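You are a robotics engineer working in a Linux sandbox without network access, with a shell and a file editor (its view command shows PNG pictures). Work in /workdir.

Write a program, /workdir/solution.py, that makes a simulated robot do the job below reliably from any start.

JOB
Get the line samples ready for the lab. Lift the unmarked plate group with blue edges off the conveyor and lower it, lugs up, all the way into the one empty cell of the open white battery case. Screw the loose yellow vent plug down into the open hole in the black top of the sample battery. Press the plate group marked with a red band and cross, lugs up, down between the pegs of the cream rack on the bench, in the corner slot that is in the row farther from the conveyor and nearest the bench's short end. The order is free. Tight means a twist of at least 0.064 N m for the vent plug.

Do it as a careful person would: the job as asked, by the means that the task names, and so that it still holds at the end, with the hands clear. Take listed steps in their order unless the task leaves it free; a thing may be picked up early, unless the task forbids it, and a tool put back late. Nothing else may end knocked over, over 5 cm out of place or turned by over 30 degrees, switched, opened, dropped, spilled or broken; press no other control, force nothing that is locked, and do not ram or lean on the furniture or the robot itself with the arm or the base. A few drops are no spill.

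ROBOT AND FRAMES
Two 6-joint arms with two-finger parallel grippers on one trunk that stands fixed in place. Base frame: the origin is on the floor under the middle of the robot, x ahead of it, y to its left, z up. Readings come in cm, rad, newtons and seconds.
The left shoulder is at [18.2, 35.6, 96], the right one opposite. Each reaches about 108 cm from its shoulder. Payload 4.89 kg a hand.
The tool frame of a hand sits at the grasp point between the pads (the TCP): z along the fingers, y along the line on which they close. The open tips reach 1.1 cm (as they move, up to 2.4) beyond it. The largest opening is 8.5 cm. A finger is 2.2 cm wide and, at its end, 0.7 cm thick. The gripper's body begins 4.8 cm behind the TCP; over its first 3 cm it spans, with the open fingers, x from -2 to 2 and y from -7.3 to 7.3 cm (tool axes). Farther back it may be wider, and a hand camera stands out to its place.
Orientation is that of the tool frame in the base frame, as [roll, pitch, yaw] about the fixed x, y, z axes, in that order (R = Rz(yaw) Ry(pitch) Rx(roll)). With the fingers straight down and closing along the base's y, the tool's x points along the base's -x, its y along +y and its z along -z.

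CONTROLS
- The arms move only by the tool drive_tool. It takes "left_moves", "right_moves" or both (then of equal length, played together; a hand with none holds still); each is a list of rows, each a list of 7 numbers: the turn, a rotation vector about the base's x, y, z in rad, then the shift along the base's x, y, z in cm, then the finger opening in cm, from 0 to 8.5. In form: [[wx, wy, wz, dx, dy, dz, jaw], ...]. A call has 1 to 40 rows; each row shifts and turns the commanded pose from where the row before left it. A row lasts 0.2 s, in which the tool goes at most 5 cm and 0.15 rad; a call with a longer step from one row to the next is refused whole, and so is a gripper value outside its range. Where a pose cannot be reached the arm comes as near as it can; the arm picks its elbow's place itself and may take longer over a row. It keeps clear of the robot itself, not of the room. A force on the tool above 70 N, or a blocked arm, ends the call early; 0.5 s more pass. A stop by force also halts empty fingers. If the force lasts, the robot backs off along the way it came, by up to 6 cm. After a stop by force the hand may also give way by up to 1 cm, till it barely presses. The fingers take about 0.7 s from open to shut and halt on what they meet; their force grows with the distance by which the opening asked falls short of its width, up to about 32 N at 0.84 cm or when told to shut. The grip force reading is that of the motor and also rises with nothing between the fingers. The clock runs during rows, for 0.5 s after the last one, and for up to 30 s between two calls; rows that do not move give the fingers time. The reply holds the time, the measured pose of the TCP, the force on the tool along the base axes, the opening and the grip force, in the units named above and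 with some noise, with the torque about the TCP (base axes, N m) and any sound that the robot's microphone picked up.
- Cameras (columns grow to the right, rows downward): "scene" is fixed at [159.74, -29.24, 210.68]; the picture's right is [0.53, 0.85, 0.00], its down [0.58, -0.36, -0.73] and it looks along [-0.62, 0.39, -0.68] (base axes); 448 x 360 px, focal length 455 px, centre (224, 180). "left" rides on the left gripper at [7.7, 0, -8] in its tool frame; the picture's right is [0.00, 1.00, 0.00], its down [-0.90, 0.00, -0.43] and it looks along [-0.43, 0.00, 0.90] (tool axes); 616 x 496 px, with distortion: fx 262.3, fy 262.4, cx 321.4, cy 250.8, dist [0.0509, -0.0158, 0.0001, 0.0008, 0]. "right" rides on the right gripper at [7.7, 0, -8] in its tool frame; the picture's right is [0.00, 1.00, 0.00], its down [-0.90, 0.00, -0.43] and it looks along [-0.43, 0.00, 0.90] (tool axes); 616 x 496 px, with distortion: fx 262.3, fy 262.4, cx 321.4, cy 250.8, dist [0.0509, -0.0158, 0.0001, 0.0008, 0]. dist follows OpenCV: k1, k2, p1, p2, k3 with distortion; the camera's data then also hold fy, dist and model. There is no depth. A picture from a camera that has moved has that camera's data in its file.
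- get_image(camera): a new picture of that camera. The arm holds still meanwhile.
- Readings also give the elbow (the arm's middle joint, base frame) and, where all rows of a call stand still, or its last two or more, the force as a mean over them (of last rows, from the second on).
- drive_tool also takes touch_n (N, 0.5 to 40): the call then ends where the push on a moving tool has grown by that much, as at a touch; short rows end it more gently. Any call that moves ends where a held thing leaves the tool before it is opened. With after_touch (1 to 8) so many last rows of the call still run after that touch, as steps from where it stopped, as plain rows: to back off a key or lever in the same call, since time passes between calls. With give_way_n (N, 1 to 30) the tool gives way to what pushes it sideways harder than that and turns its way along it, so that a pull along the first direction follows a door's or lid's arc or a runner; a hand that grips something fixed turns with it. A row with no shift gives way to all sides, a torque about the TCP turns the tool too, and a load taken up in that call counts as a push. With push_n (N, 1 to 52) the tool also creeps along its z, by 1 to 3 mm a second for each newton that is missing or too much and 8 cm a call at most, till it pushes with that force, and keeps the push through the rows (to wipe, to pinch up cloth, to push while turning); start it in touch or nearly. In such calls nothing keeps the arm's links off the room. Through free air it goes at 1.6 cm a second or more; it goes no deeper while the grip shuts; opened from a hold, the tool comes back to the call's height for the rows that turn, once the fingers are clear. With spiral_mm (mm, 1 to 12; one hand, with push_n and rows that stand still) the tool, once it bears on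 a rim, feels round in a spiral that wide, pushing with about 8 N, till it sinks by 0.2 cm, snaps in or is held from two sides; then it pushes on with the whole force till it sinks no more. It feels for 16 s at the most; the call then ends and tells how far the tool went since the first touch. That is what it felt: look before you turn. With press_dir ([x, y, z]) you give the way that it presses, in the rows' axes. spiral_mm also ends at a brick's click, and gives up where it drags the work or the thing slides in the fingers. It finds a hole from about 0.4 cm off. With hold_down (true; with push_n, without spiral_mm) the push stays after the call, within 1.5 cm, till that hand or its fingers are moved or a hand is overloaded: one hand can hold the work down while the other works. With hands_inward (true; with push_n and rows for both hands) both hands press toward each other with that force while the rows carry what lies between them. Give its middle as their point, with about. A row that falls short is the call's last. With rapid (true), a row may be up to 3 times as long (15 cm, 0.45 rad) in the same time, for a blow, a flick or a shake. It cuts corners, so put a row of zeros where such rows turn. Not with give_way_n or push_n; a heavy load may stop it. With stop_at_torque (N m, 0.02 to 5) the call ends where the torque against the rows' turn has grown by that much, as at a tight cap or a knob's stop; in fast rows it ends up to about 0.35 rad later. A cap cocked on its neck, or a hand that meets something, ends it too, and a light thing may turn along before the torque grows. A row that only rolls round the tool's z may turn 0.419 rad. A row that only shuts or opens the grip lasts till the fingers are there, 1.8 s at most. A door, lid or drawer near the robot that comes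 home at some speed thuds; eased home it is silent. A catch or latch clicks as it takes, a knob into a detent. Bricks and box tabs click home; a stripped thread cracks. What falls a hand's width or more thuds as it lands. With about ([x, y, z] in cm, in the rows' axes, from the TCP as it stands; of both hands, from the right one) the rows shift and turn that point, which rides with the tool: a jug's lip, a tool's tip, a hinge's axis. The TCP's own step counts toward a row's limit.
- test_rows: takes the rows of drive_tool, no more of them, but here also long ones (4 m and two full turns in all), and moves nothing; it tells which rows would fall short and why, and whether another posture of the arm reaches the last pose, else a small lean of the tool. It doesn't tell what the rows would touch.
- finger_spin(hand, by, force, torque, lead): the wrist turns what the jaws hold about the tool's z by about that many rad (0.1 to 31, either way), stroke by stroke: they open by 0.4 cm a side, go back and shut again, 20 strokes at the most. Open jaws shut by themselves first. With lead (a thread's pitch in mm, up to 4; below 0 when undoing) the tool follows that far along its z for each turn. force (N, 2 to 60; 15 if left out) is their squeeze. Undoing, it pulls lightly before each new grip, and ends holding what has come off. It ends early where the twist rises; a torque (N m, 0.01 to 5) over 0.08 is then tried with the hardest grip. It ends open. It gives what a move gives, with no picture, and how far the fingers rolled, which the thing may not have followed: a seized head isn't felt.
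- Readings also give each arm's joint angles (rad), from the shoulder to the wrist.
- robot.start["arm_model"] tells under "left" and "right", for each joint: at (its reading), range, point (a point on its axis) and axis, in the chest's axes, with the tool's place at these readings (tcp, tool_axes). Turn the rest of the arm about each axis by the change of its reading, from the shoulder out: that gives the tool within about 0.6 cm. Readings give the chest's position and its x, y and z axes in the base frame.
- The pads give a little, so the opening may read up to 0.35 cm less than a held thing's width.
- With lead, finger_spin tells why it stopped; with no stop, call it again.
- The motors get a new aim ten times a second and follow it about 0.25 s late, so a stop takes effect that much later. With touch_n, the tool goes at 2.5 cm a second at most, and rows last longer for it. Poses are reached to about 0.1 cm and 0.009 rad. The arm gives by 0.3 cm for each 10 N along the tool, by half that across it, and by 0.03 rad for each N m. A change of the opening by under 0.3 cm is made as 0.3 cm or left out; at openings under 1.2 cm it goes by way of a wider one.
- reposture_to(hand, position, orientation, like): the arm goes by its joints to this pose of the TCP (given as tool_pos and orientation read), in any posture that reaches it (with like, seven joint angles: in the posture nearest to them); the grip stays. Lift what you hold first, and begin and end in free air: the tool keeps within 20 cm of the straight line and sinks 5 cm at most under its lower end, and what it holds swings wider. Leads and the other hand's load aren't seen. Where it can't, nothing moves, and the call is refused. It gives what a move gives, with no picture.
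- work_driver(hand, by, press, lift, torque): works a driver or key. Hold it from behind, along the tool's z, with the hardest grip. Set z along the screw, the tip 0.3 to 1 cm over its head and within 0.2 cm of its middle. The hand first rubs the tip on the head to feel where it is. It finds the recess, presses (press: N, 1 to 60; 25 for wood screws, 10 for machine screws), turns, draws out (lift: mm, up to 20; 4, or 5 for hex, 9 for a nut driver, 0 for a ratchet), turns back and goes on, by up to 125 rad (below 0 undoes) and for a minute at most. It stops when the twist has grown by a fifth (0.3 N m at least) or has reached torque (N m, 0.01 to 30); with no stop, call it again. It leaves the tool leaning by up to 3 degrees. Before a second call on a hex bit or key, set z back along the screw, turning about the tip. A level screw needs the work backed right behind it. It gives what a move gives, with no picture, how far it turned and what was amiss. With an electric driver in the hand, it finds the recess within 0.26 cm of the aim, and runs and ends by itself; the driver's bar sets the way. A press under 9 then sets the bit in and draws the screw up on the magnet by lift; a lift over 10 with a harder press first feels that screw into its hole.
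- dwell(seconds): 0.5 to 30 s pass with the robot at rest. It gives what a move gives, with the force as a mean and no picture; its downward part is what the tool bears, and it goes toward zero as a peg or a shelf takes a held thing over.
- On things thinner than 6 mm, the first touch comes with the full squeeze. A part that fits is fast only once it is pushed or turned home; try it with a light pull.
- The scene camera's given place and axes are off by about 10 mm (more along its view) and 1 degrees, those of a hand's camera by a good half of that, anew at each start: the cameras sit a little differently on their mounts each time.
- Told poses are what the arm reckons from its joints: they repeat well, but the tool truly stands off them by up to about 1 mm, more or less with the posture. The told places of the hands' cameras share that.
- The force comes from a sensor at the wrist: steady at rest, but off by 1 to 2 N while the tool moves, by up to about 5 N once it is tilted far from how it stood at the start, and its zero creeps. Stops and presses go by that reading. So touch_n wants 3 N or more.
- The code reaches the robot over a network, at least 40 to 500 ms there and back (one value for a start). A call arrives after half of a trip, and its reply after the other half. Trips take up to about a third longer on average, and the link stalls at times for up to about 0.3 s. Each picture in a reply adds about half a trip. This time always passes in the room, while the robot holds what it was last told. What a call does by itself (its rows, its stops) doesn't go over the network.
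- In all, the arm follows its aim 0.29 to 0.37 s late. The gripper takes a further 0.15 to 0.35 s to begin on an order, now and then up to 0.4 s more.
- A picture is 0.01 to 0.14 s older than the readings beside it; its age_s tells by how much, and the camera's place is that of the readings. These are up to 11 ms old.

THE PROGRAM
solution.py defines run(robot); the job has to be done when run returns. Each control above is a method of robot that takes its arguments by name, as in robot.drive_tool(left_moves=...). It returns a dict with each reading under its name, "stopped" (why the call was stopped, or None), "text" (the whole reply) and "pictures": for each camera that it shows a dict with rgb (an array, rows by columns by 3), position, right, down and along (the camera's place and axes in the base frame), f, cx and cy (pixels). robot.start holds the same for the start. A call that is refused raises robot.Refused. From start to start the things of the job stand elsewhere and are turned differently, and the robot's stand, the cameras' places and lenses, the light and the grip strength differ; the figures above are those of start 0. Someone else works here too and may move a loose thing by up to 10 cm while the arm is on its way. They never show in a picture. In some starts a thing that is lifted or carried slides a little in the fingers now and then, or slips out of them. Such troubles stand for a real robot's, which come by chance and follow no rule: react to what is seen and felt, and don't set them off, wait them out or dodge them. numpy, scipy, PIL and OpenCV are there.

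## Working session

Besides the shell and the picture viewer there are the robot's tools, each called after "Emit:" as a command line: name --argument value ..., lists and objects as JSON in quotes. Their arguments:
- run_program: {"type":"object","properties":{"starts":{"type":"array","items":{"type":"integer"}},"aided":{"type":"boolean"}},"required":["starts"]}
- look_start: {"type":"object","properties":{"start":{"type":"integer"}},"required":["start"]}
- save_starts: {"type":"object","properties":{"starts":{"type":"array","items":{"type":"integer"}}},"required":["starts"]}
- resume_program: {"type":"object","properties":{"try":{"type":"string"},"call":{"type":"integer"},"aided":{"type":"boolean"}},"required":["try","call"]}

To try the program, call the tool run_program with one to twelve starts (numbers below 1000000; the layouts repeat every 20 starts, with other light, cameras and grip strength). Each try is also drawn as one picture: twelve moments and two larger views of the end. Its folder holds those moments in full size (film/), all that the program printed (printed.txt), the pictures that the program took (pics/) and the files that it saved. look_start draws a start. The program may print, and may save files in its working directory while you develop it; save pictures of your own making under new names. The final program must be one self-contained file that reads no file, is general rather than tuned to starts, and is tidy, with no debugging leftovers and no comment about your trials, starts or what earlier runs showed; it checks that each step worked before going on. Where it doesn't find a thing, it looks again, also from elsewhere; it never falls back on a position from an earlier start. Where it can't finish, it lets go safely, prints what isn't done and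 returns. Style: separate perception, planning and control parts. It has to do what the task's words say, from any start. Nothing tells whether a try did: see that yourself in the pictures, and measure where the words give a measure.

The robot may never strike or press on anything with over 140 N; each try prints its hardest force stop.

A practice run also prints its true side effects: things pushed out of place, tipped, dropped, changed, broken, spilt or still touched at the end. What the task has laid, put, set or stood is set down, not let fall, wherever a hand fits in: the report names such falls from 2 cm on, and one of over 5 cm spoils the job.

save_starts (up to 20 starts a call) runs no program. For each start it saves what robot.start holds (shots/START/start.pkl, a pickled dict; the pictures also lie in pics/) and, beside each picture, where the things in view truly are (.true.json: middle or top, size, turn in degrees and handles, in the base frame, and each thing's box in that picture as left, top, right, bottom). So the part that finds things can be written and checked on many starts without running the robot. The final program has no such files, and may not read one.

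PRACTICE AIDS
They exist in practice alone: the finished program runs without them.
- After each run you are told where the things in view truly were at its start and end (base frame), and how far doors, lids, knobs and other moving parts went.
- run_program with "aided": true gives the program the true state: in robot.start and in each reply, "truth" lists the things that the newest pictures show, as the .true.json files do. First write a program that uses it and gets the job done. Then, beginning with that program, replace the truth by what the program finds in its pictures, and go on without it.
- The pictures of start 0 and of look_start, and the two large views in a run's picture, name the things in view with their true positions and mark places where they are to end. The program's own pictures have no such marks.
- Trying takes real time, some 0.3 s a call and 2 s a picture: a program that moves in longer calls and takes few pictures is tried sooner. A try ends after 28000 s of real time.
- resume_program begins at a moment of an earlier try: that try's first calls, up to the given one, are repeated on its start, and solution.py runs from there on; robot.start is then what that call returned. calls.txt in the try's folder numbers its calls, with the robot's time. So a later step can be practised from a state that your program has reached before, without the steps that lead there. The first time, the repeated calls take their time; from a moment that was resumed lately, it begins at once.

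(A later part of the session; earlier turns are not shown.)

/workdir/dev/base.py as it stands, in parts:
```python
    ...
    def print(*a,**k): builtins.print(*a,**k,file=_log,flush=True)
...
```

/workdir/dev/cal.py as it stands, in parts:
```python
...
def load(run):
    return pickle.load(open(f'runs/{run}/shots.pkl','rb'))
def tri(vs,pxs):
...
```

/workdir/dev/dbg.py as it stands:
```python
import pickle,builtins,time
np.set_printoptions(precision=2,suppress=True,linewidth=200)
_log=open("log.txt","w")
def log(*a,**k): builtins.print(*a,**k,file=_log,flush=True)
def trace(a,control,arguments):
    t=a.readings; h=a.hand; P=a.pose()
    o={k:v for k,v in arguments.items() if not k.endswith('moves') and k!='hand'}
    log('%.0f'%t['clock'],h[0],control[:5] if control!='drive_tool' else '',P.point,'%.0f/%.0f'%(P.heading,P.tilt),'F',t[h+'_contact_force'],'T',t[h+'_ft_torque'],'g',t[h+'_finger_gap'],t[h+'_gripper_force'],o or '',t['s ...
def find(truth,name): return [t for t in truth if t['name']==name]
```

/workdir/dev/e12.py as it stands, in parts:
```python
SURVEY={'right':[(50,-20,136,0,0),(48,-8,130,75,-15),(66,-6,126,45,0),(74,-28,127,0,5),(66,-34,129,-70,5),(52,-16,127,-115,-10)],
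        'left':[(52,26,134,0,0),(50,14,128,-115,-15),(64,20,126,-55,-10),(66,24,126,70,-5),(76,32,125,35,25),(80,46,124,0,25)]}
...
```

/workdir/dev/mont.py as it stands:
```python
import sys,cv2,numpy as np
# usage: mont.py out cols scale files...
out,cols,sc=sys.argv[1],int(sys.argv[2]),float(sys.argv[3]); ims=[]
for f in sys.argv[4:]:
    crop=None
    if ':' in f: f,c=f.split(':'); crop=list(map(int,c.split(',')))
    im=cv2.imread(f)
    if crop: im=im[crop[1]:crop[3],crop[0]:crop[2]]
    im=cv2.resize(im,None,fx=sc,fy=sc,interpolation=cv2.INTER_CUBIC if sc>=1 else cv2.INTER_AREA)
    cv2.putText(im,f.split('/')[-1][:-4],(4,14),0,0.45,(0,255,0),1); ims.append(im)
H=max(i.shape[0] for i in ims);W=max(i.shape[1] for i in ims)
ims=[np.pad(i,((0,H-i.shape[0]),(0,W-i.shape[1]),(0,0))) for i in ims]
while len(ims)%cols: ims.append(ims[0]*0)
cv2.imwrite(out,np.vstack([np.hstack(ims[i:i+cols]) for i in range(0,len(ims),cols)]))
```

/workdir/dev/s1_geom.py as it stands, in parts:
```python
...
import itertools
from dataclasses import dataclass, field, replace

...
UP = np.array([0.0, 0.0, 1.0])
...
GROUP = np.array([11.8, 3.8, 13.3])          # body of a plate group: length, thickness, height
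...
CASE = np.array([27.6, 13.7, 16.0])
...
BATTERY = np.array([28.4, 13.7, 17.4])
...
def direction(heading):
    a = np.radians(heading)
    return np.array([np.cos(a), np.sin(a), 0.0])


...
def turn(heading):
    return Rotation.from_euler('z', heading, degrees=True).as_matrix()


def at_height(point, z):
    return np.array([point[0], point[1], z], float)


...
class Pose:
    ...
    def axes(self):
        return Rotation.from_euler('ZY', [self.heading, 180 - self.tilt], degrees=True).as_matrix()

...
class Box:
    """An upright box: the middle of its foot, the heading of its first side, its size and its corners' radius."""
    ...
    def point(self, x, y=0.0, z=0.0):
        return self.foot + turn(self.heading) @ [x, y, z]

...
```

Emit:
run_program --starts '[7,8]' --aided true

```text
start 7: the program ran to its end; ended at 75 s after 50 calls; force stops 0; side effects: none; picture: runs/018_start7/film.png
truly, at the start (base frame, cm): plate group middle [111.0, 50.6, 99.5], turned 45.0 degrees; dry sample battery middle [89.9, -45.8, 99.6], turned -140.0 degrees; red-crossed plate group middle [51.6, -5.0, 97.5], turned 45.0 degrees; fourth rack slot top [86.3, -5.0, 90.8], turned 45.0 degrees
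truly, at the end (base frame, cm): plate group middle [111.0, 50.6, 99.5], turned 45.0 degrees; dry sample battery middle [89.9, -45.8, 99.6], turned -140.0 degrees; red-crossed plate group middle [51.6, -5.0, 97.5], turned 45.0 degrees; fourth rack slot top [86.3, -5.0, 90.8], turned 45.0 degrees; white plate group middle [76.2, 9.7, 97.9], turned 135.0 degrees; empty battery case middle [77.8, 11.3, 98.0], turned 135.0 degrees; white plate group middle [82.6, 16.1, 97.9], turned 135.0 degrees; white plate group middle [73.0, 6.5, 97.9], turned 135.0 degrees; white plate group middle [85.8, 19.3, 97.9], turned 135.0 degrees; white plate group middle [69.8, 3.3, 97.9], turned 135.0 degrees; vent plug middle [66.5, -8.5, 90.8], turned 45.0 degrees
truly, parts that move: tamper foot slides from 0 (shut) to 28 (open) mm: -0 at the start, -0 to -0 on the way, -0 at the end; slat belt slides from 0 (shut) to 520 (open) mm: -0 at the start, -0 to -0 on the way, -0 at the end

start 8: the program ran to its end; ended at 67 s after 50 calls; force stops 0; side effects: none; picture: runs/018_start8/film.png
truly, at the start (base frame, cm): plate group middle [100.4, 61.2, 99.5], turned 45.0 degrees; dry sample battery middle [65.8, -20.5, 99.6], turned -88.0 degrees; red-crossed plate group middle [35.1, 4.0, 97.5], turned 45.0 degrees; fourth rack slot top [75.7, 5.6, 90.8], turned 45.0 degrees; vent plug middle [58.8, -18.6, 108.2], turned -88.0 degrees; vent plug middle [63.4, -18.4, 108.2], turned -88.0 degrees; vent plug middle [67.9, -18.2, 108.2], turned -88.0 degrees; vent plug middle [72.5, -18.0, 108.2], turned -88.0 degrees; vent plug middle [77.0, -17.8, 108.2], turned -88.0 degrees; vent plug middle [55.9, 2.1, 90.8], turned 45.0 degrees; white plate group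 middle [53.2, 12.2, 97.9], turned 135.0 degrees; white plate group middle [56.4, 15.4, 97.9], turned 135.0 degrees
truly, at the end (base frame, cm): plate group middle [100.4, 61.2, 99.5], turned 45.0 degrees; dry sample battery middle [65.8, -20.5, 99.6], turned -88.0 degrees; red-crossed plate group middle [35.1, 4.0, 97.5], turned 45.0 degrees; fourth rack slot top [75.7, 5.6, 90.8], turned 45.0 degrees; white plate group middle [66.0, 25.0, 97.9], turned 135.0 degrees; white plate group middle [59.6, 18.6, 97.9], turned 135.0 degrees; empty battery case middle [61.2, 20.2, 98.0], turned 135.0 degrees; white plate group middle [69.2, 28.2, 97.9], turned 135.0 degrees; white plate group middle [56.4, 15.4, 97.9], turned 135.0 degrees; white plate group middle [53.2, 12.2, 97.9], turned 135.0 degrees; vent plug middle [55.9, 2.1, 90.8], turned 45.0 degrees; vent plug middle [58.8, -18.6, 108.2], turned -88.0 degrees; vent plug middle [63.4, -18.4, 108.2], turned -88.0 degrees; vent plug middle [67.9, -18.2, 108.2], turned -88.0 degrees; vent plug middle [72.5, -18.0, 108.2], turned -88.0 degrees; vent plug middle [77.0, -17.8, 108.2], turned -88.0 degrees
truly, parts that move: slat belt slides from 0 (shut) to 520 (open) mm: -0 at the start, -0 to -0 on the way, -0 at the end; tamper foot slides from 0 (shut) to 28 (open) mm: -0 at the start, -0 to -0 on the way, -0 at the end
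```

```bash
cd /workdir; cut -c1-45 runs/018_start7/log.txt | tail -22;  python dev/mont.py v/a.png 6 0.5 $(ls runs/018_start7/pics/*.png | tail -n +4)
```

```text
11 r  [ 74.03 -27.94 127.02] 0/5 F [0.9, -0.2
14 r  [ 66.03 -33.96 128.98] -70/5 F [0.9, 0.
17 r  [ 52.08 -16.04 127.03] -115/-10 F [0.3,
21 r  [ 86.76 -39.26 121.7 ] -35/20 F [-0.2, 
24 r  [ 87.62 -40.39 121.71] -5/15 F [0.3, -0
28 r  [ 86.18  -4.96 109.06] 0/15 F [0.6, -0.
31 r  [ 87.67  -9.32 108.58] 70/20 F [0.9, -0
34 r  [ 66.23  -8.74 105.61] 45/10 F [0.9, 0.
37 r  [ 51.77  -5.27 115.58] 110/10 F [1.3, 0
40 r  [ 51.86  -4.62 113.84] 45/10 F [0.2, 0.
42 r  [ 75.43   9.16 119.4 ] 45/25 F [0.5, -0
46 r  [ 37.9  -39.76 130.  ] 0/0 F [0.4, 0.6,
48 l  [ 51.97  26.06 133.93] -0/-0 F [-0.2, 1
52 l  [ 50.07  14.09 128.07] -115/-15 F [-0.5
55 l  [ 64.03  20.04 126.  ] -55/-10 F [-1.0,
59 l  [ 65.98  24.07 126.01] 70/-5 F [-0.1, 0
61 l  [ 75.94  32.06 124.98] 35/25 F [0.4, 0.
64 l  [ 79.97  46.05 124.01] -0/25 F [0.8, 1.
66 l  [102.32  47.57 113.48] 20/45 F [-0.1, 3
69 l  [103.7   46.39 111.69] 30/50 F [0.6, 3.
72 l  [ 78.1   11.08 119.61] -45/10 F [-0.2, 
75 l  [ 78.16  11.38 119.66] 20/10 F [-0.9, 0
```

View /workdir/v/a.png

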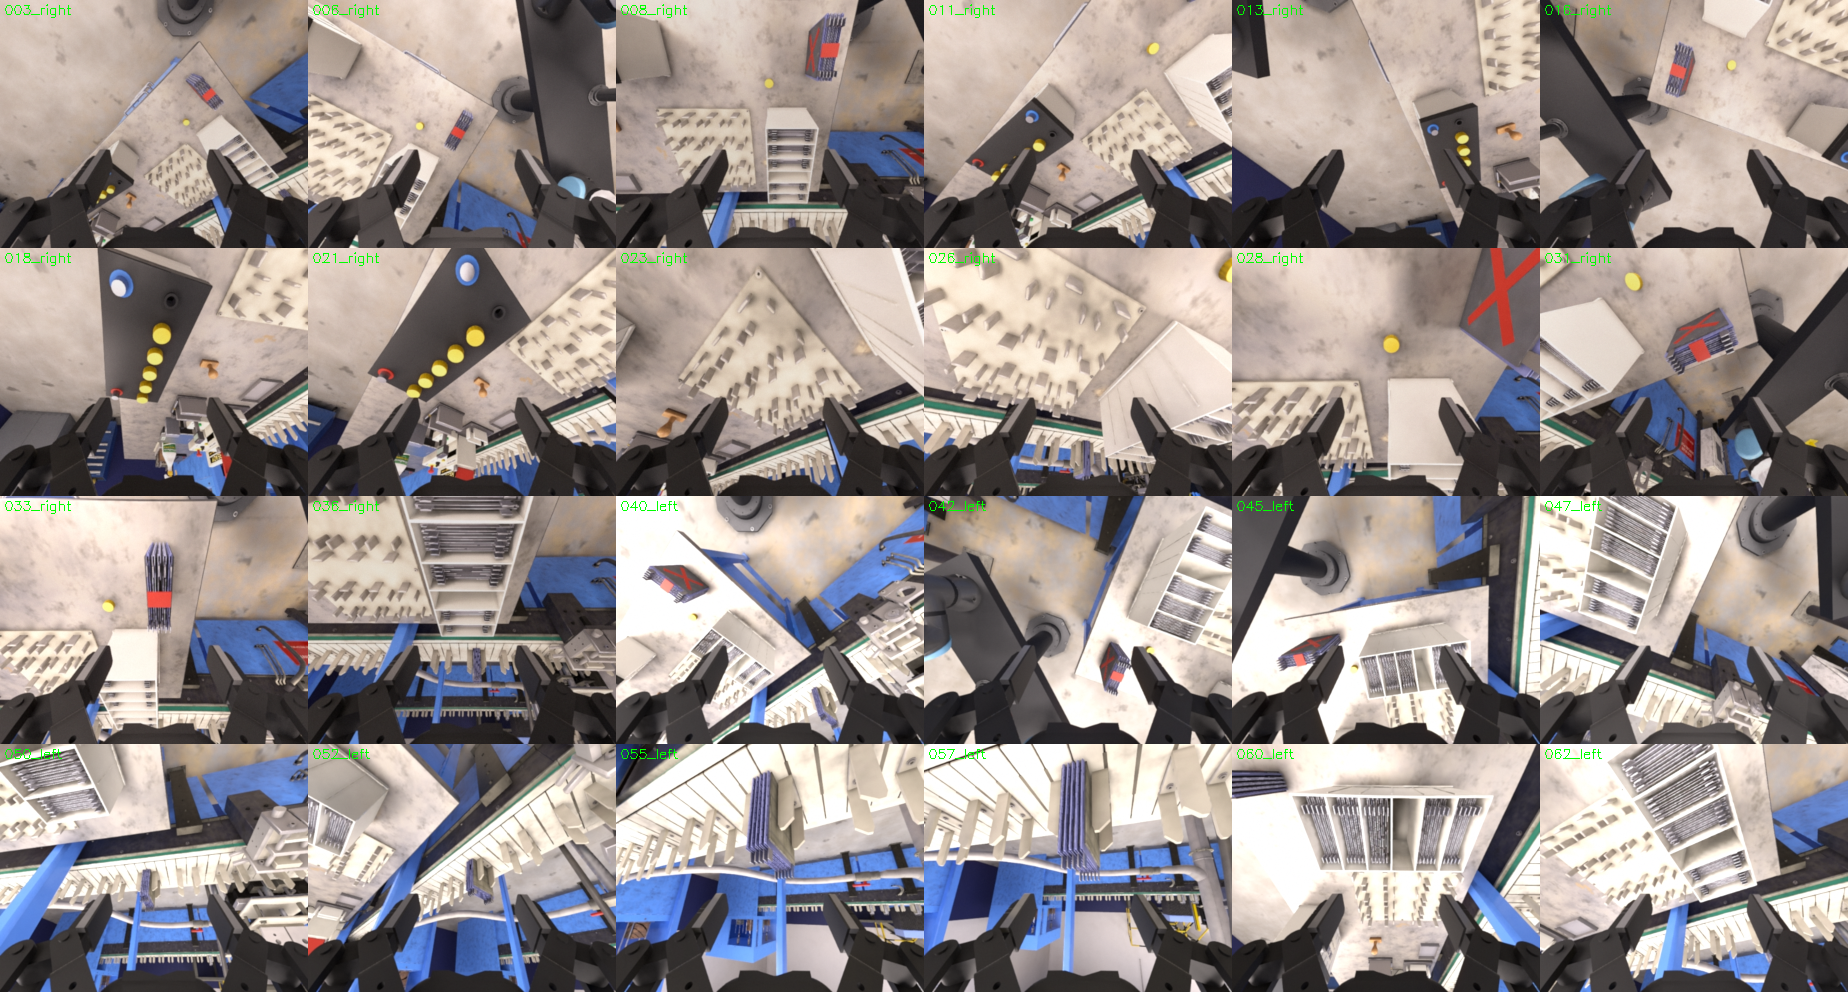

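```bash
cd /workdir; sed -i 's/(74,-28,127,0,5),(66,-34,129,-70,5)/(80,-30,128,0,15),(70,-36,130,-60,10)/' dev/e12.py; cat dev/s1_geom.py dev/s3_plan.py dev/s4_ctrl.py dev/dbg.py dev/e12.py > solution.py
```

```text
(no output)
```

Emit:
run_program --starts '[0,2,3,13,9,15]' --aided true

```text
start 0: the program ran to its end; ended at 70 s after 50 calls; force stops 0; side effects: none; picture: runs/019_start0/film.png
truly, at the start (base frame, cm): plate group middle [107.5, 61.2, 99.5], turned 45.0 degrees; dry sample battery middle [80.9, -18.7, 99.6], turned 54.0 degrees; red-crossed plate group middle [42.5, 4.3, 97.5], turned 45.0 degrees; fourth rack slot top [82.7, 5.7, 90.8], turned 45.0 degrees; vent plug middle [70.4, -13.8, 108.2], turned 54.0 degrees; vent plug middle [74.1, -16.5, 108.2], turned 54.0 degrees; white plate group middle [60.7, 12.6, 97.9], turned 135.0 degrees; vent plug middle [62.9, 2.1, 90.8], turned 45.0 degrees; vent plug middle [77.8, -19.1, 108.2], turned 54.0 degrees; white plate group middle [63.9, 15.8, 97.9], turned 135.0 degrees
truly, at the end (base frame, cm): plate group middle [107.5, 61.2, 99.5], turned 45.0 degrees; dry sample battery middle [80.9, -18.7, 99.6], turned 54.0 degrees; red-crossed plate group middle [42.5, 4.3, 97.5], turned 45.0 degrees; fourth rack slot top [82.7, 5.7, 90.8], turned 45.0 degrees; white plate group middle [73.5, 25.4, 97.9], turned 135.0 degrees; white plate group middle [67.1, 19.0, 97.9], turned 135.0 degrees; empty battery case middle [68.7, 20.6, 98.0], turned 135.0 degrees; white plate group middle [76.7, 28.6, 97.9], turned 135.0 degrees; white plate group middle [63.9, 15.8, 97.9], turned 135.0 degrees; white plate group middle [60.7, 12.6, 97.9], turned 135.0 degrees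; vent plug middle [62.9, 2.1, 90.8], turned 45.0 degrees; vent plug middle [70.4, -13.8, 108.2], turned 54.0 degrees; vent plug middle [74.1, -16.5, 108.2], turned 54.0 degrees; vent plug middle [77.8, -19.1, 108.2], turned 54.0 degrees
truly, parts that move: slat belt slides from 0 (shut) to 520 (open) mm: -0 at the start, -0 to -0 on the way, -0 at the end; tamper foot slides from 0 (shut) to 28 (open) mm: -0 at the start, -0 to -0 on the way, -0 at the end

start 2: the program ran to its end; ended at 65 s after 50 calls; force stops 0; side effects: none; picture: runs/019_start2/film.png
truly, at the start (base frame, cm): plate group middle [107.5, 54.1, 99.5], turned 45.0 degrees; dry sample battery middle [93.0, -37.3, 99.6], turned -142.0 degrees; red-crossed plate group middle [48.4, -1.8, 97.5], turned 45.0 degrees; fourth rack slot top [82.7, -1.4, 90.8], turned 45.0 degrees; white plate group middle [66.6, 6.5, 97.9], turned 135.0 degrees; white plate group middle [69.8, 9.7, 97.9], turned 135.0 degrees; white plate group middle [73.0, 12.9, 97.9], turned 135.0 degrees; empty battery case middle [74.6, 14.5, 98.0], turned 135.0 degrees; vent plug middle [62.9, -5.0, 90.8], turned 45.0 degrees; white plate group middle [79.4, 19.3, 97.9], turned 135.0 degrees
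truly, at the end (base frame, cm): plate group middle [107.5, 54.1, 99.5], turned 45.0 degrees; dry sample battery middle [93.0, -37.3, 99.6], turned -142.0 degrees; red-crossed plate group middle [48.4, -1.8, 97.5], turned 45.0 degrees; fourth rack slot top [82.7, -1.4, 90.8], turned 45.0 degrees; white plate group middle [73.0, 12.9, 97.9], turned 135.0 degrees; white plate group middle [79.4, 19.3, 97.9], turned 135.0 degrees; empty battery case middle [74.6, 14.5, 98.0], turned 135.0 degrees; white plate group middle [69.8, 9.7, 97.9], turned 135.0 degrees; white plate group middle [82.6, 22.5, 97.9], turned 135.0 degrees; white plate group middle [66.6, 6.5, 97.9], turned 135.0 degrees; vent plug middle [62.9, -5.0, 90.8], turned 45.0 degrees
truly, parts that move: tamper foot slides from 0 (shut) to 28 (open) mm: -0 at the start, -0 to -0 on the way, -0 at the end; slat belt slides from 0 (shut) to 520 (open) mm: -0 at the start, -0 to -0 on the way, -0 at the end

start 3: the program ran to its end; ended at 89 s after 50 calls; force stops 0; side effects: none; picture: runs/019_start3/film.png
truly, at the start (base frame, cm): plate group middle [100.4, 61.2, 99.5], turned 45.0 degrees; dry sample battery middle [70.5, -19.2, 99.6], turned -105.0 degrees; red-crossed plate group middle [36.5, 5.4, 97.5], turned 45.0 degrees; fourth rack slot top [75.7, 5.6, 90.8], turned 45.0 degrees; vent plug middle [64.5, -15.3, 108.2], turned -105.0 degrees; vent plug middle [68.9, -16.5, 108.2], turned -105.0 degrees; vent plug middle [73.3, -17.7, 108.2], turned -105.0 degrees; white plate group middle [54.7, 13.6, 97.9], turned 135.0 degrees
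truly, at the end (base frame, cm): plate group middle [100.4, 61.2, 99.5], turned 45.0 degrees; dry sample battery middle [70.5, -19.2, 99.6], turned -105.0 degrees; red-crossed plate group middle [36.5, 5.4, 97.5], turned 45.0 degrees; fourth rack slot top [75.7, 5.6, 90.8], turned 45.0 degrees; white plate group middle [67.4, 26.4, 97.9], turned 135.0 degrees; white plate group middle [61.1, 20.0, 97.9], turned 135.0 degrees; empty battery case middle [62.7, 21.6, 98.0], turned 135.0 degrees; white plate group middle [70.6, 29.6, 97.9], turned 135.0 degrees; white plate group middle [57.9, 16.8, 97.9], turned 135.0 degrees; white plate group middle [54.7, 13.6, 97.9], turned 135.0 degrees; vent plug middle [55.9, 2.1, 90.8], turned 45.0 degrees; vent plug middle [64.5, -15.3, 108.2], turned -105.0 degrees; vent plug middle [68.9, -16.5, 108.2], turned -105.0 degrees; vent plug middle [73.3, -17.7, 108.2], turned -105.0 degrees; vent plug middle [77.7, -18.9, 108.2], turned -105.0 degrees
truly, parts that move: top bench drawer slides from 0 (shut) to 380 (open) mm: 0 at the start, 0 to 0 on the way, 0 at the end; slat belt slides from 0 (shut) to 520 (open) mm: -0 at the start, -0 to -0 on the way, -0 at the end; tamper foot slides from 0 (shut) to 28 (open) mm: -0 at the start, -0 to -0 on the way, -0 at the end

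start 13: the program ran to its end; ended at 65 s after 50 calls; force stops 0; side effects: none; picture: runs/019_start13/film.png
truly, at the start (base frame, cm): plate group middle [104.0, 57.7, 99.5], turned 45.0 degrees; dry sample battery middle [77.1, -30.9, 99.6], turned -21.0 degrees; red-crossed plate group middle [40.1, 1.9, 97.5], turned 45.0 degrees; fourth rack slot top [79.2, 2.1, 90.8], turned 45.0 degrees; tamper foot middle [74.0, 86.5, 110.5], slid to -0.0 (shut 0.0, open 2.8)
truly, at the end (base frame, cm): plate group middle [104.0, 57.7, 99.5], turned 45.0 degrees; dry sample battery middle [77.1, -30.9, 99.6], turned -21.0 degrees; red-crossed plate group middle [40.1, 1.9, 97.5], turned 45.0 degrees; fourth rack slot top [79.2, 2.1, 90.8], turned 45.0 degrees; white plate group middle [71.1, 23.0, 97.9], turned 135.0 degrees; white plate group middle [64.7, 16.6, 97.9], turned 135.0 degrees; empty battery case middle [66.3, 18.2, 98.0], turned 135.0 degrees; white plate group middle [74.3, 26.1, 97.9], turned 135.0 degrees; white plate group middle [61.5, 13.4, 97.9], turned 135.0 degrees; white plate group middle [58.3, 10.2, 97.9], turned 135.0 degrees; vent plug middle [59.4, -1.4, 90.8], turned 45.0 degrees; vent plug middle [72.7, -36.5, 108.2], turned -21.0 degrees; vent plug middle [79.1, -19.5, 108.2], turned -21.0 degrees; vent plug middle [74.3, -32.3, 108.2], turned -21.0 degrees
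truly, parts that move: tamper foot slides from 0 (shut) to 28 (open) mm: -0 at the start, -0 to -0 on the way, -0 at the end; top bench drawer slides from 0 (shut) to 380 (open) mm: 0 at the start, 0 to 0 on the way, 0 at the end; slat belt slides from 0 (shut) to 520 (open) mm: -0 at the start, -0 to -0 on the way, -0 at the end

start 9: the program ran to its end; ended at 81 s after 50 calls; force stops 0; side effects: none; picture: runs/019_start9/film.png
truly, at the start (base frame, cm): plate group middle [111.0, 50.6, 99.5], turned 45.0 degrees; dry sample battery middle [76.9, -25.9, 99.6], turned 54.0 degrees; red-crossed plate group middle [46.7, -5.7, 97.5], turned 45.0 degrees; vent plug middle [66.4, -21.0, 108.2], turned 54.0 degrees; vent plug middle [70.1, -23.7, 108.2], turned 54.0 degrees; vent plug middle [73.8, -26.4, 108.2], turned 54.0 degrees
truly, at the end (base frame, cm): plate group middle [111.0, 50.6, 99.5], turned 45.0 degrees; dry sample battery middle [76.9, -25.9, 99.6], turned 54.0 degrees; red-crossed plate group middle [46.7, -5.7, 97.5], turned 45.0 degrees; fourth rack slot top [86.3, -5.0, 90.8], turned 45.0 degrees; white plate group middle [71.2, 9.0, 97.9], turned 135.0 degrees; white plate group middle [77.6, 15.4, 97.9], turned 135.0 degrees; empty battery case middle [72.8, 10.6, 98.0], turned 135.0 degrees; white plate group middle [68.0, 5.8, 97.9], turned 135.0 degrees; white plate group middle [80.8, 18.6, 97.9], turned 135.0 degrees; white plate group middle [64.8, 2.6, 97.9], turned 135.0 degrees; vent plug middle [66.4, -21.0, 108.2], turned 54.0 degrees; vent plug middle [66.5, -8.5, 90.8], turned 45.0 degrees; vent plug middle [70.1, -23.7, 108.2], turned 54.0 degrees; vent plug middle [73.8, -26.4, 108.2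], turned 54.0 degrees; vent plug middle [77.5, -29.0, 108.2], turned 54.0 degrees; vent plug middle [81.2, -31.7, 108.2], turned 54.0 degrees
truly, parts that move: top bench drawer slides from 0 (shut) to 380 (open) mm: 0 at the start, 0 to 0 on the way, 0 at the end; tamper foot slides from 0 (shut) to 28 (open) mm: -0 at the start, -0 to -0 on the way, -0 at the end; slat belt slides from 0 (shut) to 520 (open) mm: -0 at the start, -0 to -0 on the way, -0 at the end

start 15: the program ran to its end; ended at 96 s after 50 calls; force stops 0; side effects: none; picture: runs/019_start15/film.png
truly, at the start (base frame, cm): plate group middle [107.5, 54.1, 99.5], turned 45.0 degrees; dry sample battery middle [71.1, -24.3, 99.6], turned 156.0 degrees; red-crossed plate group middle [42.2, -3.0, 97.5], turned 45.0 degrees; fourth rack slot top [82.7, -1.4, 90.8], turned 45.0 degrees; vent plug middle [70.3, -31.5, 108.2], turned 156.0 degrees; vent plug middle [68.5, -35.6, 108.2], turned 156.0 degrees; vent plug middle [72.2, -27.3, 108.2], turned 156.0 degrees; vent plug middle [74.1, -23.2, 108.2], turned 156.0 degrees; vent plug middle [75.9, -19.0, 108.2], turned 156.0 degrees; vent plug middle [62.9, -5.0, 90.8], turned 45.0 degrees; white plate group middle [60.4, 5.2, 97.9], turned 135.0 degrees; white plate group middle [63.6, 8.4, 97.9], turned 135.0 degrees
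truly, at the end (base frame, cm): plate group middle [107.5, 54.1, 99.5], turned 45.0 degrees; dry sample battery middle [71.1, -24.3, 99.6], turned 156.0 degrees; red-crossed plate group middle [42.2, -3.0, 97.5], turned 45.0 degrees; fourth rack slot top [82.7, -1.4, 90.8], turned 45.0 degrees; white plate group middle [73.2, 18.0, 97.9], turned 135.0 degrees; white plate group middle [66.8, 11.6, 97.9], turned 135.0 degrees; empty battery case middle [68.4, 13.2, 98.0], turned 135.0 degrees; white plate group middle [76.4, 21.2, 97.9], turned 135.0 degrees; white plate group middle [63.6, 8.4, 97.9], turned 135.0 degrees; white plate group middle [60.4, 5.2, 97.9], turned 135.0 degrees; vent plug middle [62.9, -5.0, 90.8], turned 45.0 degrees; vent plug middle [75.9, -19.0, 108.2], turned 156.0 degrees; vent plug middle [68.5, -35.6, 108.2], turned 156.0 degrees; vent plug middle [74.1, -23.2, 108.2], turned 156.0 degrees; vent plug middle [70.3, -31.5, 108.2], turned 156.0 degrees; vent plug middle [72.2, -27.3, 108.2], turned 156.0 degrees
truly, parts that move: tamper foot slides from 0 (shut) to 28 (open) mm: -0 at the start, -0 to -0 on the way, -0 at the end; slat belt slides from 0 (shut) to 520 (open) mm: -0 at the start, -0 to -0 on the way, -0 at the end
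```

```bash
cd /workdir; grep -h "MISSED\|leant\|Trace" runs/019*/log.txt runs/019*/printed.txt | head; ls -la runs/019*/shots.pkl
```

```text
-rw-r--r-- 1 agent agent 10872830 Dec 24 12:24 runs/019_start0/shots.pkl
-rw-r--r-- 1 agent agent 11258623 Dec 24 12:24 runs/019_start13/shots.pkl
-rw-r--r-- 1 agent agent 10904842 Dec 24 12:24 runs/019_start15/shots.pkl
-rw-r--r-- 1 agent agent 11427330 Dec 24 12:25 runs/019_start2/shots.pkl
-rw-r--r-- 1 agent agent 10452830 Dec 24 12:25 runs/019_start3/shots.pkl
-rw-r--r-- 1 agent agent 11280643 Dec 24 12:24 runs/019_start9/shots.pkl
```

```bash
cd /workdir; cat > dev/s2a_cam.py <<'E'
# ======================================================================================================
# Perception: pictures and camera mounts
# ======================================================================================================

class View:
    """One picture of a hand camera, with the camera's place corrected by the measured mount."""

    def __init__(self, picture, gap):
        self.rgb = np.ascontiguousarray(picture['rgb'], np.uint8)
        self.told_place = np.array(picture['position'], float)
        self.told_axes = Rotation.from_matrix(
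            np.array([picture['right'], picture['down'], picture['along']]).T).as_matrix()
        self.lens = np.array([[picture['f'], 0, picture['cx'] - 0.5],
                              [0, picture.get('fy', picture['f']), picture['cy'] - 0.5], [0, 0, 1]])
        self.distortion = np.array(picture.get('dist', np.zeros(5)), float)
        self.free = free_of_fingers(self.rgb.shape[:2], gap)
        self.layers = {}
        self.mount(np.zeros(6))

    def mount(self, error):
        self.axes = self.told_axes @ Rotation.from_rotvec(error[:3]).as_matrix()
        self.place = self.told_place + self.told_axes @ error[3:]

    def normalised(self, pixels):
        flat = cv2.undistortPoints(np.asarray(pixels, float).reshape(-1, 1, 2), self.lens, self.distortion)
        return np.c_[flat.reshape(-1, 2), np.ones(len(flat))]

    def on_level(self, pixels, z):
        rays = self.normalised(pixels) @ self.axes.T
        return self.place + rays * ((z - self.place[2]) / np.minimum(rays[:, 2], -1e-3))[:, None]

    def project(self, points):
        """Pixels of points; what lies behind or far beside the camera comes out far off the picture."""
        q = (points - self.place) @ self.axes
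        x = q[..., :2] / np.maximum(q[..., 2:], 0.4 * np.linalg.norm(q[..., :2], axis=-1, keepdims=True) + 1e-6)
        k1, k2, p1, p2, k3 = self.distortion
        a, b = x[..., :1], x[..., 1:]
        r2 = np.minimum(a * a + b * b, 2.6)
        x = x * (1 + r2 * (k1 + r2 * (k2 + r2 * k3))) + np.concatenate(
            [2 * p1 * a * b + p2 * (r2 + 2 * a * a), p1 * (r2 + 2 * b * b) + 2 * p2 * a * b], -1)
        return x * np.diag(self.lens)[:2] + self.lens[:2, 2]

    def sees(self, pixels):
        return sample(self.free, pixels) > 254

    def layer(self, name):
        """The picture reduced to one quality, such as its lightness or how yellow it is."""
        if name not in self.layers:
            self.layers[name] = LAYERS[name](*cv2.split(self.balanced)).astype(np.float32)
        return self.layers[name]

    @cached_property
    def balanced(self):
        """Colours from 0 to about 1, with the light surfaces made grey."""
        rgb = cv2.GaussianBlur(self.rgb.astype(np.float32), (0, 0), 0.7)
        pixels = rgb[self.free > 0][::7]
        high, low = pixels.max(1), pixels.min(1)
        plain = pixels[(low > 0.6 * high) & (high < 248) & (high > 70)]
        white = np.median(plain / plain.mean(1, keepdims=True), 0) if len(plain) > 200 else np.ones(3)
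        return (rgb / white / np.clip(np.percentile(high, 90), 140, 240)).astype(np.float32)

    @cached_property
    def features(self):
        grey = cv2.createCLAHE(2.0, (4, 4)).apply(cv2.cvtColor(self.rgb, cv2.COLOR_RGB2GRAY))
        finder = cv2.SIFT_create(1500, contrastThreshold=0.015, enable_precise_upscale=True)
        points, marks = finder.detectAndCompute(grey, cv2.erode(self.free, np.ones((15, 15), np.uint8)))
        if len(points) < 2:
            return np.zeros((0, 3)), np.zeros(0), np.zeros((0, 128))
        return (self.normalised([p.pt for p in points]), np.array([p.size for p in points]),
                np.sqrt(marks / marks.sum(1, keepdims=True)))


LAYERS = {
    'light': lambda r, g, b: (r + g + b) / 3,
    'yellow': lambda r, g, b: (np.minimum(r, g) - b) / (np.maximum(r, g) + 0.15),
    'red': lambda r, g, b: (r - np.maximum(g, b)) / (r + 0.15),
    'blue': lambda r, g, b: (b - np.maximum(r, g)) / (b + 0.15),
}


def sample(image, pixels):
    """Values of an image at pixels of any array shape; zero outside it."""
    flat = np.asarray(pixels, np.float32).reshape(-1, 2)
    rows = np.resize(flat, (len(flat) // 1024 + 1, 1024, 2)) if len(flat) else np.zeros((1, 1, 2), np.float32)
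    return cv2.remap(image, rows, None, cv2.INTER_LINEAR).reshape(-1)[:len(flat)].reshape(np.shape(pixels)[:-1])


def free_of_fingers(shape, gap):
    """Mask of the part of a hand camera's picture that the fingers do not cover."""
    mask = np.full(shape, 255, np.uint8)
    share = np.clip(gap / 8.5, 0, 1)
    shut = np.array([(-4, 276), (38, 276), (62, 342), (125, 360), (330, 492), (330, 500), (-4, 500)])
    wide = np.array([(84, 292), (130, 292), (176, 352), (240, 376), (330, 392), (330, 500), (104, 500)])
    outline = shut + share * (wide - shut)
    for side in (-1, 1):
        cv2.fillPoly(mask, [np.round(outline * [side, 1] + [320, 0]).astype(np.int32)], 0)
    mask[425:] = 0
    mask[[0, 1]] = mask[:, [0, 1, -2, -1]] = 0
    return cv2.erode(mask, np.ones((13, 13), np.uint8))


def off_epipolar(a, b, in_a, in_b):
    """How far, in pixels, pairs of image points are from showing one point in space."""
    base = b.place - a.place
    line_a = np.cross(in_b @ b.axes.T, base) @ a.axes
    line_b = np.cross(base, in_a @ a.axes.T) @ b.axes
    norm = np.sqrt((line_a[:, :2] ** 2).sum(1) + (line_b[:, :2] ** 2).sum(1) + 1e-9)
    return (line_b * in_b).sum(1) / norm * a.lens[0, 0]


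def matches(a, b):
    (rays_a, size_a, marks_a), (rays_b, size_b, marks_b) = a.features, b.features
    if not len(rays_a) or not len(rays_b) or np.linalg.norm(a.place - b.place) < 3:
        return None
    likeness = marks_a @ marks_b.T
    i, j = np.arange(len(rays_a)), likeness.argmax(1)
    best, mutual = likeness[i, j], likeness.argmax(0)[j] == i
    likeness[i, j] = 0
    good = mutual & (1 - best < 0.64 * (1 - likeness.max(1)))
    good &= np.abs(off_epipolar(a, b, rays_a[i], rays_b[j])) < 15
    i, j = i[good], j[good]
    return a, b, rays_a[i], rays_b[j], 1 / np.hypot(1, (size_a[i] + size_b[j]) / 12)


class Camera:
    """A hand camera. It learns how it sits on its mount from features that several of its pictures share."""
    SPREAD = np.array([0.01, 0.01, 0.01, 0.5, 0.5, 0.5])

    def __init__(self):
        self.views, self.pairs, self.error = [], [], np.zeros(6)

    def add(self, view):
        self.pairs += [pair for pair in (matches(other, view) for other in self.views) if pair and len(pair[2]) > 5]
        self.views.append(view)

    def calibrate(self):
        def misfit(error):
            for view in self.views:
                view.mount(error)
            return np.concatenate([off_epipolar(*pair[:4]) * pair[4] for pair in self.pairs] + [0.3 * error / self.SPREAD])

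        for tolerance in (3.0, 1.0, 0.3):
            self.error = least_squares(misfit, self.error, loss='cauchy', f_scale=tolerance, x_scale=self.SPREAD).x
        misfit(self.error)


E
sed -i 's/^from dataclasses import dataclass, field, replace/from dataclasses import dataclass, replace\nfrom functools import cached_property/' dev/s1_geom.py
cat > dev/data.py <<'E'
import glob,pickle,os,time
exec(''.join(open(f).read() for f in sorted(glob.glob('dev/s[123]*.py'))))
np.set_printoptions(precision=2,suppress=True,linewidth=200)
U=direction(45); V=direction(135)
RUNS=sorted(r.split('/')[1] for r in glob.glob('runs/01[89]_*/shots.pkl'))
def load(run,calib=True):
    S=pickle.load(open(f'runs/{run}/shots.pkl','rb')); W={'left':{},'right':{}}; T={}; plugs=set()
    for s in S:
        p=dict(s['pic']); p['rgb']=cv2.imdecode(p['rgb'],1); v=View(p,s['gap']); v.shot=s; W[s['hand']][s['name']]=v
        for t in s['truth']:
            T[t['name']]=t
            if t['name']=='vent plug': plugs.add(tuple(t['centre']))
    T['plugs']=np.array(sorted(plugs,key=lambda c:c[2]))
    f=f'v/cal_{run}.pkl'
    if not os.path.exists(f):
        E={}
        for h in W:
            c=Camera()
            for n,v in W[h].items():
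                c.add(v)
                if n=='s5': c.calibrate(); E[h,'survey']=c.error.copy()
            c.calibrate(); E[h]=c.error
        pickle.dump(E,open(f,'wb'))
    E=pickle.load(open(f,'rb'))
    for h in W:
        for v in W[h].values(): v.mount(E[h] if calib is True else E[h,calib])
    T['E']=E
    red=at_height(T['red-crossed plate group']['centre'],90); T['red']=Box(red,45,GROUP)
    T['blue']=Box(at_height(T['plate group']['centre'],92),45,GROUP); T['case']=Box(at_height(T['empty battery case']['centre'],90),45,CASE)
    b=T['dry sample battery']; T['bat']=Box(at_height(b['centre'],90),b['yaw']+90,BATTERY); T['slot']=np.array(T['fourth rack slot']['top'])
    return W,T
def plane(v,O,A,B,ra,rb,res,grid=1,gamma=1):
    a=np.arange(ra[0],ra[1],res); b=np.arange(rb[1],rb[0],-res)
    P=O+a[None,:,None]*A+b[:,None,None]*B
    uv=v.project(P).astype(np.float32)
    im=cv2.remap(v.rgb[:,:,::-1].copy(),uv[...,0],uv[...,1],cv2.INTER_CUBIC); im=(255*(im/255)**gamma).astype(np.uint8)
    if grid:
        for x in np.arange(np.ceil(ra[0]/grid)*grid,ra[1],grid):
            for y in np.arange(np.ceil(rb[0]/grid)*grid,rb[1],grid):
                cv2.circle(im,(int(round((x-ra[0])/res)),int(round((rb[1]-y)/res))),1 if (x%5 or y%5) else 2,(0,255,0) if (x%5 or y%5) else (0,0,255),-1)
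        for x in np.arange(np.ceil(ra[0]/5)*5,ra[1],5): cv2.putText(im,'%d'%x,(int((x-ra[0])/res),12),0,.4,(255,0,255),1)
        for y in np.arange(np.ceil(rb[0]/5)*5,rb[1],5): cv2.putText(im,'%d'%y,(0,int((rb[1]-y)/res)),0,.4,(255,0,255),1)
    return im
def mont(ims,cols,out='v/a.png'):
    H=max(i.shape[0] for i in ims);W=max(i.shape[1] for i in ims)
    ims=[np.pad(i,((0,H-i.shape[0]),(0,W-i.shape[1]),(0,0))) for i in ims]
    while len(ims)%cols: ims.append(ims[0]*0)
    cv2.imwrite(out,np.vstack([np.hstack(ims[i:i+cols]) for i in range(0,len(ims),cols)]))
E
cat > dev/t8.py <<'E'
exec(open('dev/data.py').read())
for r in RUNS:
    t=time.time(); W,T=load(r); E=T['E']
    for h in W: print(r,h,np.degrees(E[h][:3]),E[h][3:],' survey-all',np.degrees((E[h,'survey']-E[h])[:3]),(E[h,'survey']-E[h])[3:],round(time.time()-t,1))
W,T=load('019_start9')
mont([plane(W['right'][n],T['slot'],U,V,(-9,31),(-30,8),.05) for n in('rack0','rack1')],2)
E
python dev/t8.py
```

```text
018_start7 left [ 0.61  0.24 -0.49] [-0.01  0.26 -0.25]  survey-all [-0.   -0.01  0.01] [ 0.01  0.   -0.01] 4.0
018_start7 right [-0.29  0.11  0.  ] [ 0.07  0.15 -0.2 ]  survey-all [-0.   -0.01 -0.03] [ 0.01 -0.02  0.06] 4.0
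018_start8 left [-0.45  0.   -0.11] [-0.21 -0.18  0.58]  survey-all [-0.01  0.01  0.  ] [-0.01  0.03 -0.09] 4.1
018_start8 right [-0.16  0.26 -0.14] [-0.01 -0.3  -0.25]  survey-all [-0.   -0.02  0.03] [ 0.02  0.02 -0.06] 4.1
019_start0 left [-0.55 -0.15  0.13] [ 0.46 -0.18 -0.89]  survey-all [0.03 0.02 0.03] [-0.03  0.05 -0.06] 3.9
019_start0 right [ 0.03 -0.48  0.55] [-0.23 -0.11  0.21]  survey-all [ 0.04 -0.02 -0.  ] [0.04 0.03 0.02] 3.9
019_start13 left [-0.31  0.17  0.08] [-0.3   0.42  0.18]  survey-all [-0.02  0.06 -0.01] [-0.07 -0.01 -0.02] 3.9
019_start13 right [ 0.58 -0.45  0.31] [ 0.88 -0.18 -0.14]  survey-all [0.01 0.   0.01] [-0.    0.01  0.01] 3.9
019_start15 left [-0.06 -0.02 -0.15] [-0.17 -0.13  0.74]  survey-all [ 0.02 -0.02 -0.02] [ 0.01  0.04 -0.03] 4.0
019_start15 right [-0.07  0.14  0.06] [-0.26  0.22  0.06]  survey-all [-0.02 -0.    0.01] [-0.02  0.01 -0.06] 4.0
019_start2 left [ 0.23  0.17 -0.11] [-0.14  0.2   1.12]  survey-all [-0.01  0.01  0.01] [-0.02  0.02 -0.08] 3.7
019_start2 right [ 0.18 -0.29 -0.45] [-0.39  0.35  0.45]  survey-all [-0.03 -0.01  0.09] [-0.01  0.01 -0.09] 3.7
019_start3 left [-0.    0.31  0.05] [ 0.09  0.1  -0.57]  survey-all [-0.03  0.01  0.06] [-0.03 -0.02  0.01] 4.2
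019_start3 right [-0.42  0.11  0.46] [ 0.45  0.48 -0.2 ]  survey-all [-0.03 -0.02  0.04] [-0.   -0.   -0.08] 4.2
019_start9 left [0.08 0.04 0.07] [ 0.71 -0.18  0.93]  survey-all [0.01 0.03 0.03] [-0.07 -0.01  0.09] 3.6
019_start9 right [-0.32  0.27  0.03] [-0.25 -0.01  0.91]  survey-all [-0.01 -0.01  0.01] [ 0.    0.02 -0.08] 3.6
```

View /workdir/v/a.png

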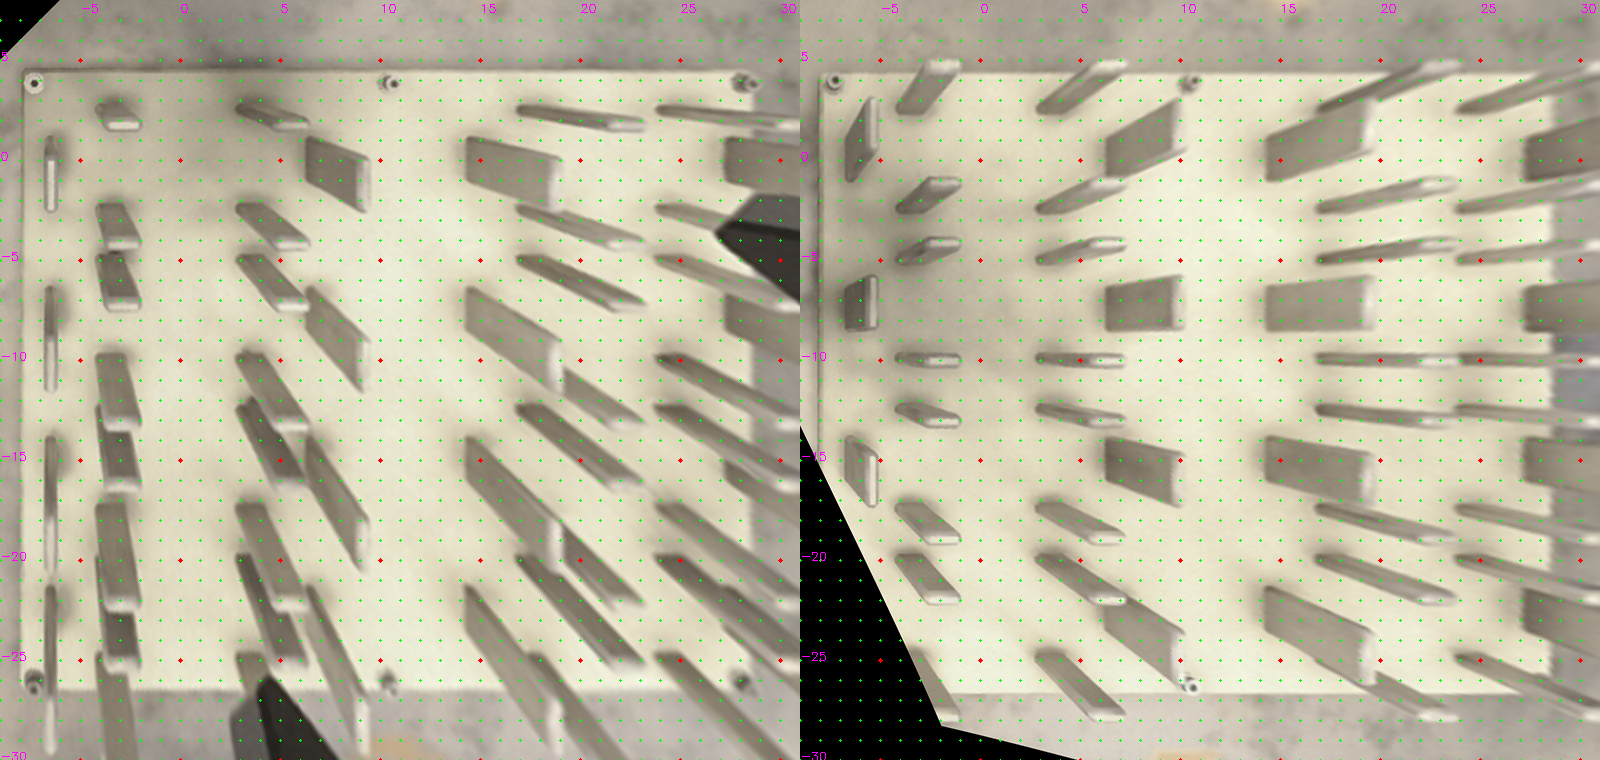

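```bash
cd /workdir; cat > dev/t9.py <<'E'
exec(open('dev/data.py').read())
W,T=load('019_start9'); R=W['right']; L=W['left']; g=T['red']; b=T['blue']; B=T['bat']
ims=[plane(R['red0'],g.point(0,-1.9),U,UP,(-8,8),(-1,17),.035,gamma=.7),plane(R['red1'],g.point(-5.9),V,UP,(-4,4),(-1,17),.035,gamma=.7),plane(R['red1'],g.top,V,U,(-4,4),(-9,9),.035,gamma=.7),plane(R['red0'],g.top,V,U,(-4,4),(-9,9),.035,gamma=.7),plane(L['blue1'],b.point(-5.9),V,UP,(-4,4),(-1,17),.035,gamma=.7),plane(L['blue0'],b.point(-5.9),V,UP,(-4,4),(-1,17),.035,gamma=.7)]
top=np.hstack(ims)
x,y=direction(B.heading),direction(B.heading+90)
bot=np.hstack([plane(R['bat0'],B.top,x,y,(-16,16),(-9,9),.05,gamma=.6),plane(R['rack0'],T['slot']-2.15*V,U,UP,(-8,8),(-1,8),.025,gamma=1.3)])
mont([top,bot],1)
print(R['bat0'].place,B.top,(R['bat0'].place-B.top)@turn(B.heading))
E
python dev/t9.py
```

```text
[ 72.83 -26.3  127.41] [ 76.9 -25.9 107.4] [ 3.06  2.71 20.01]
```

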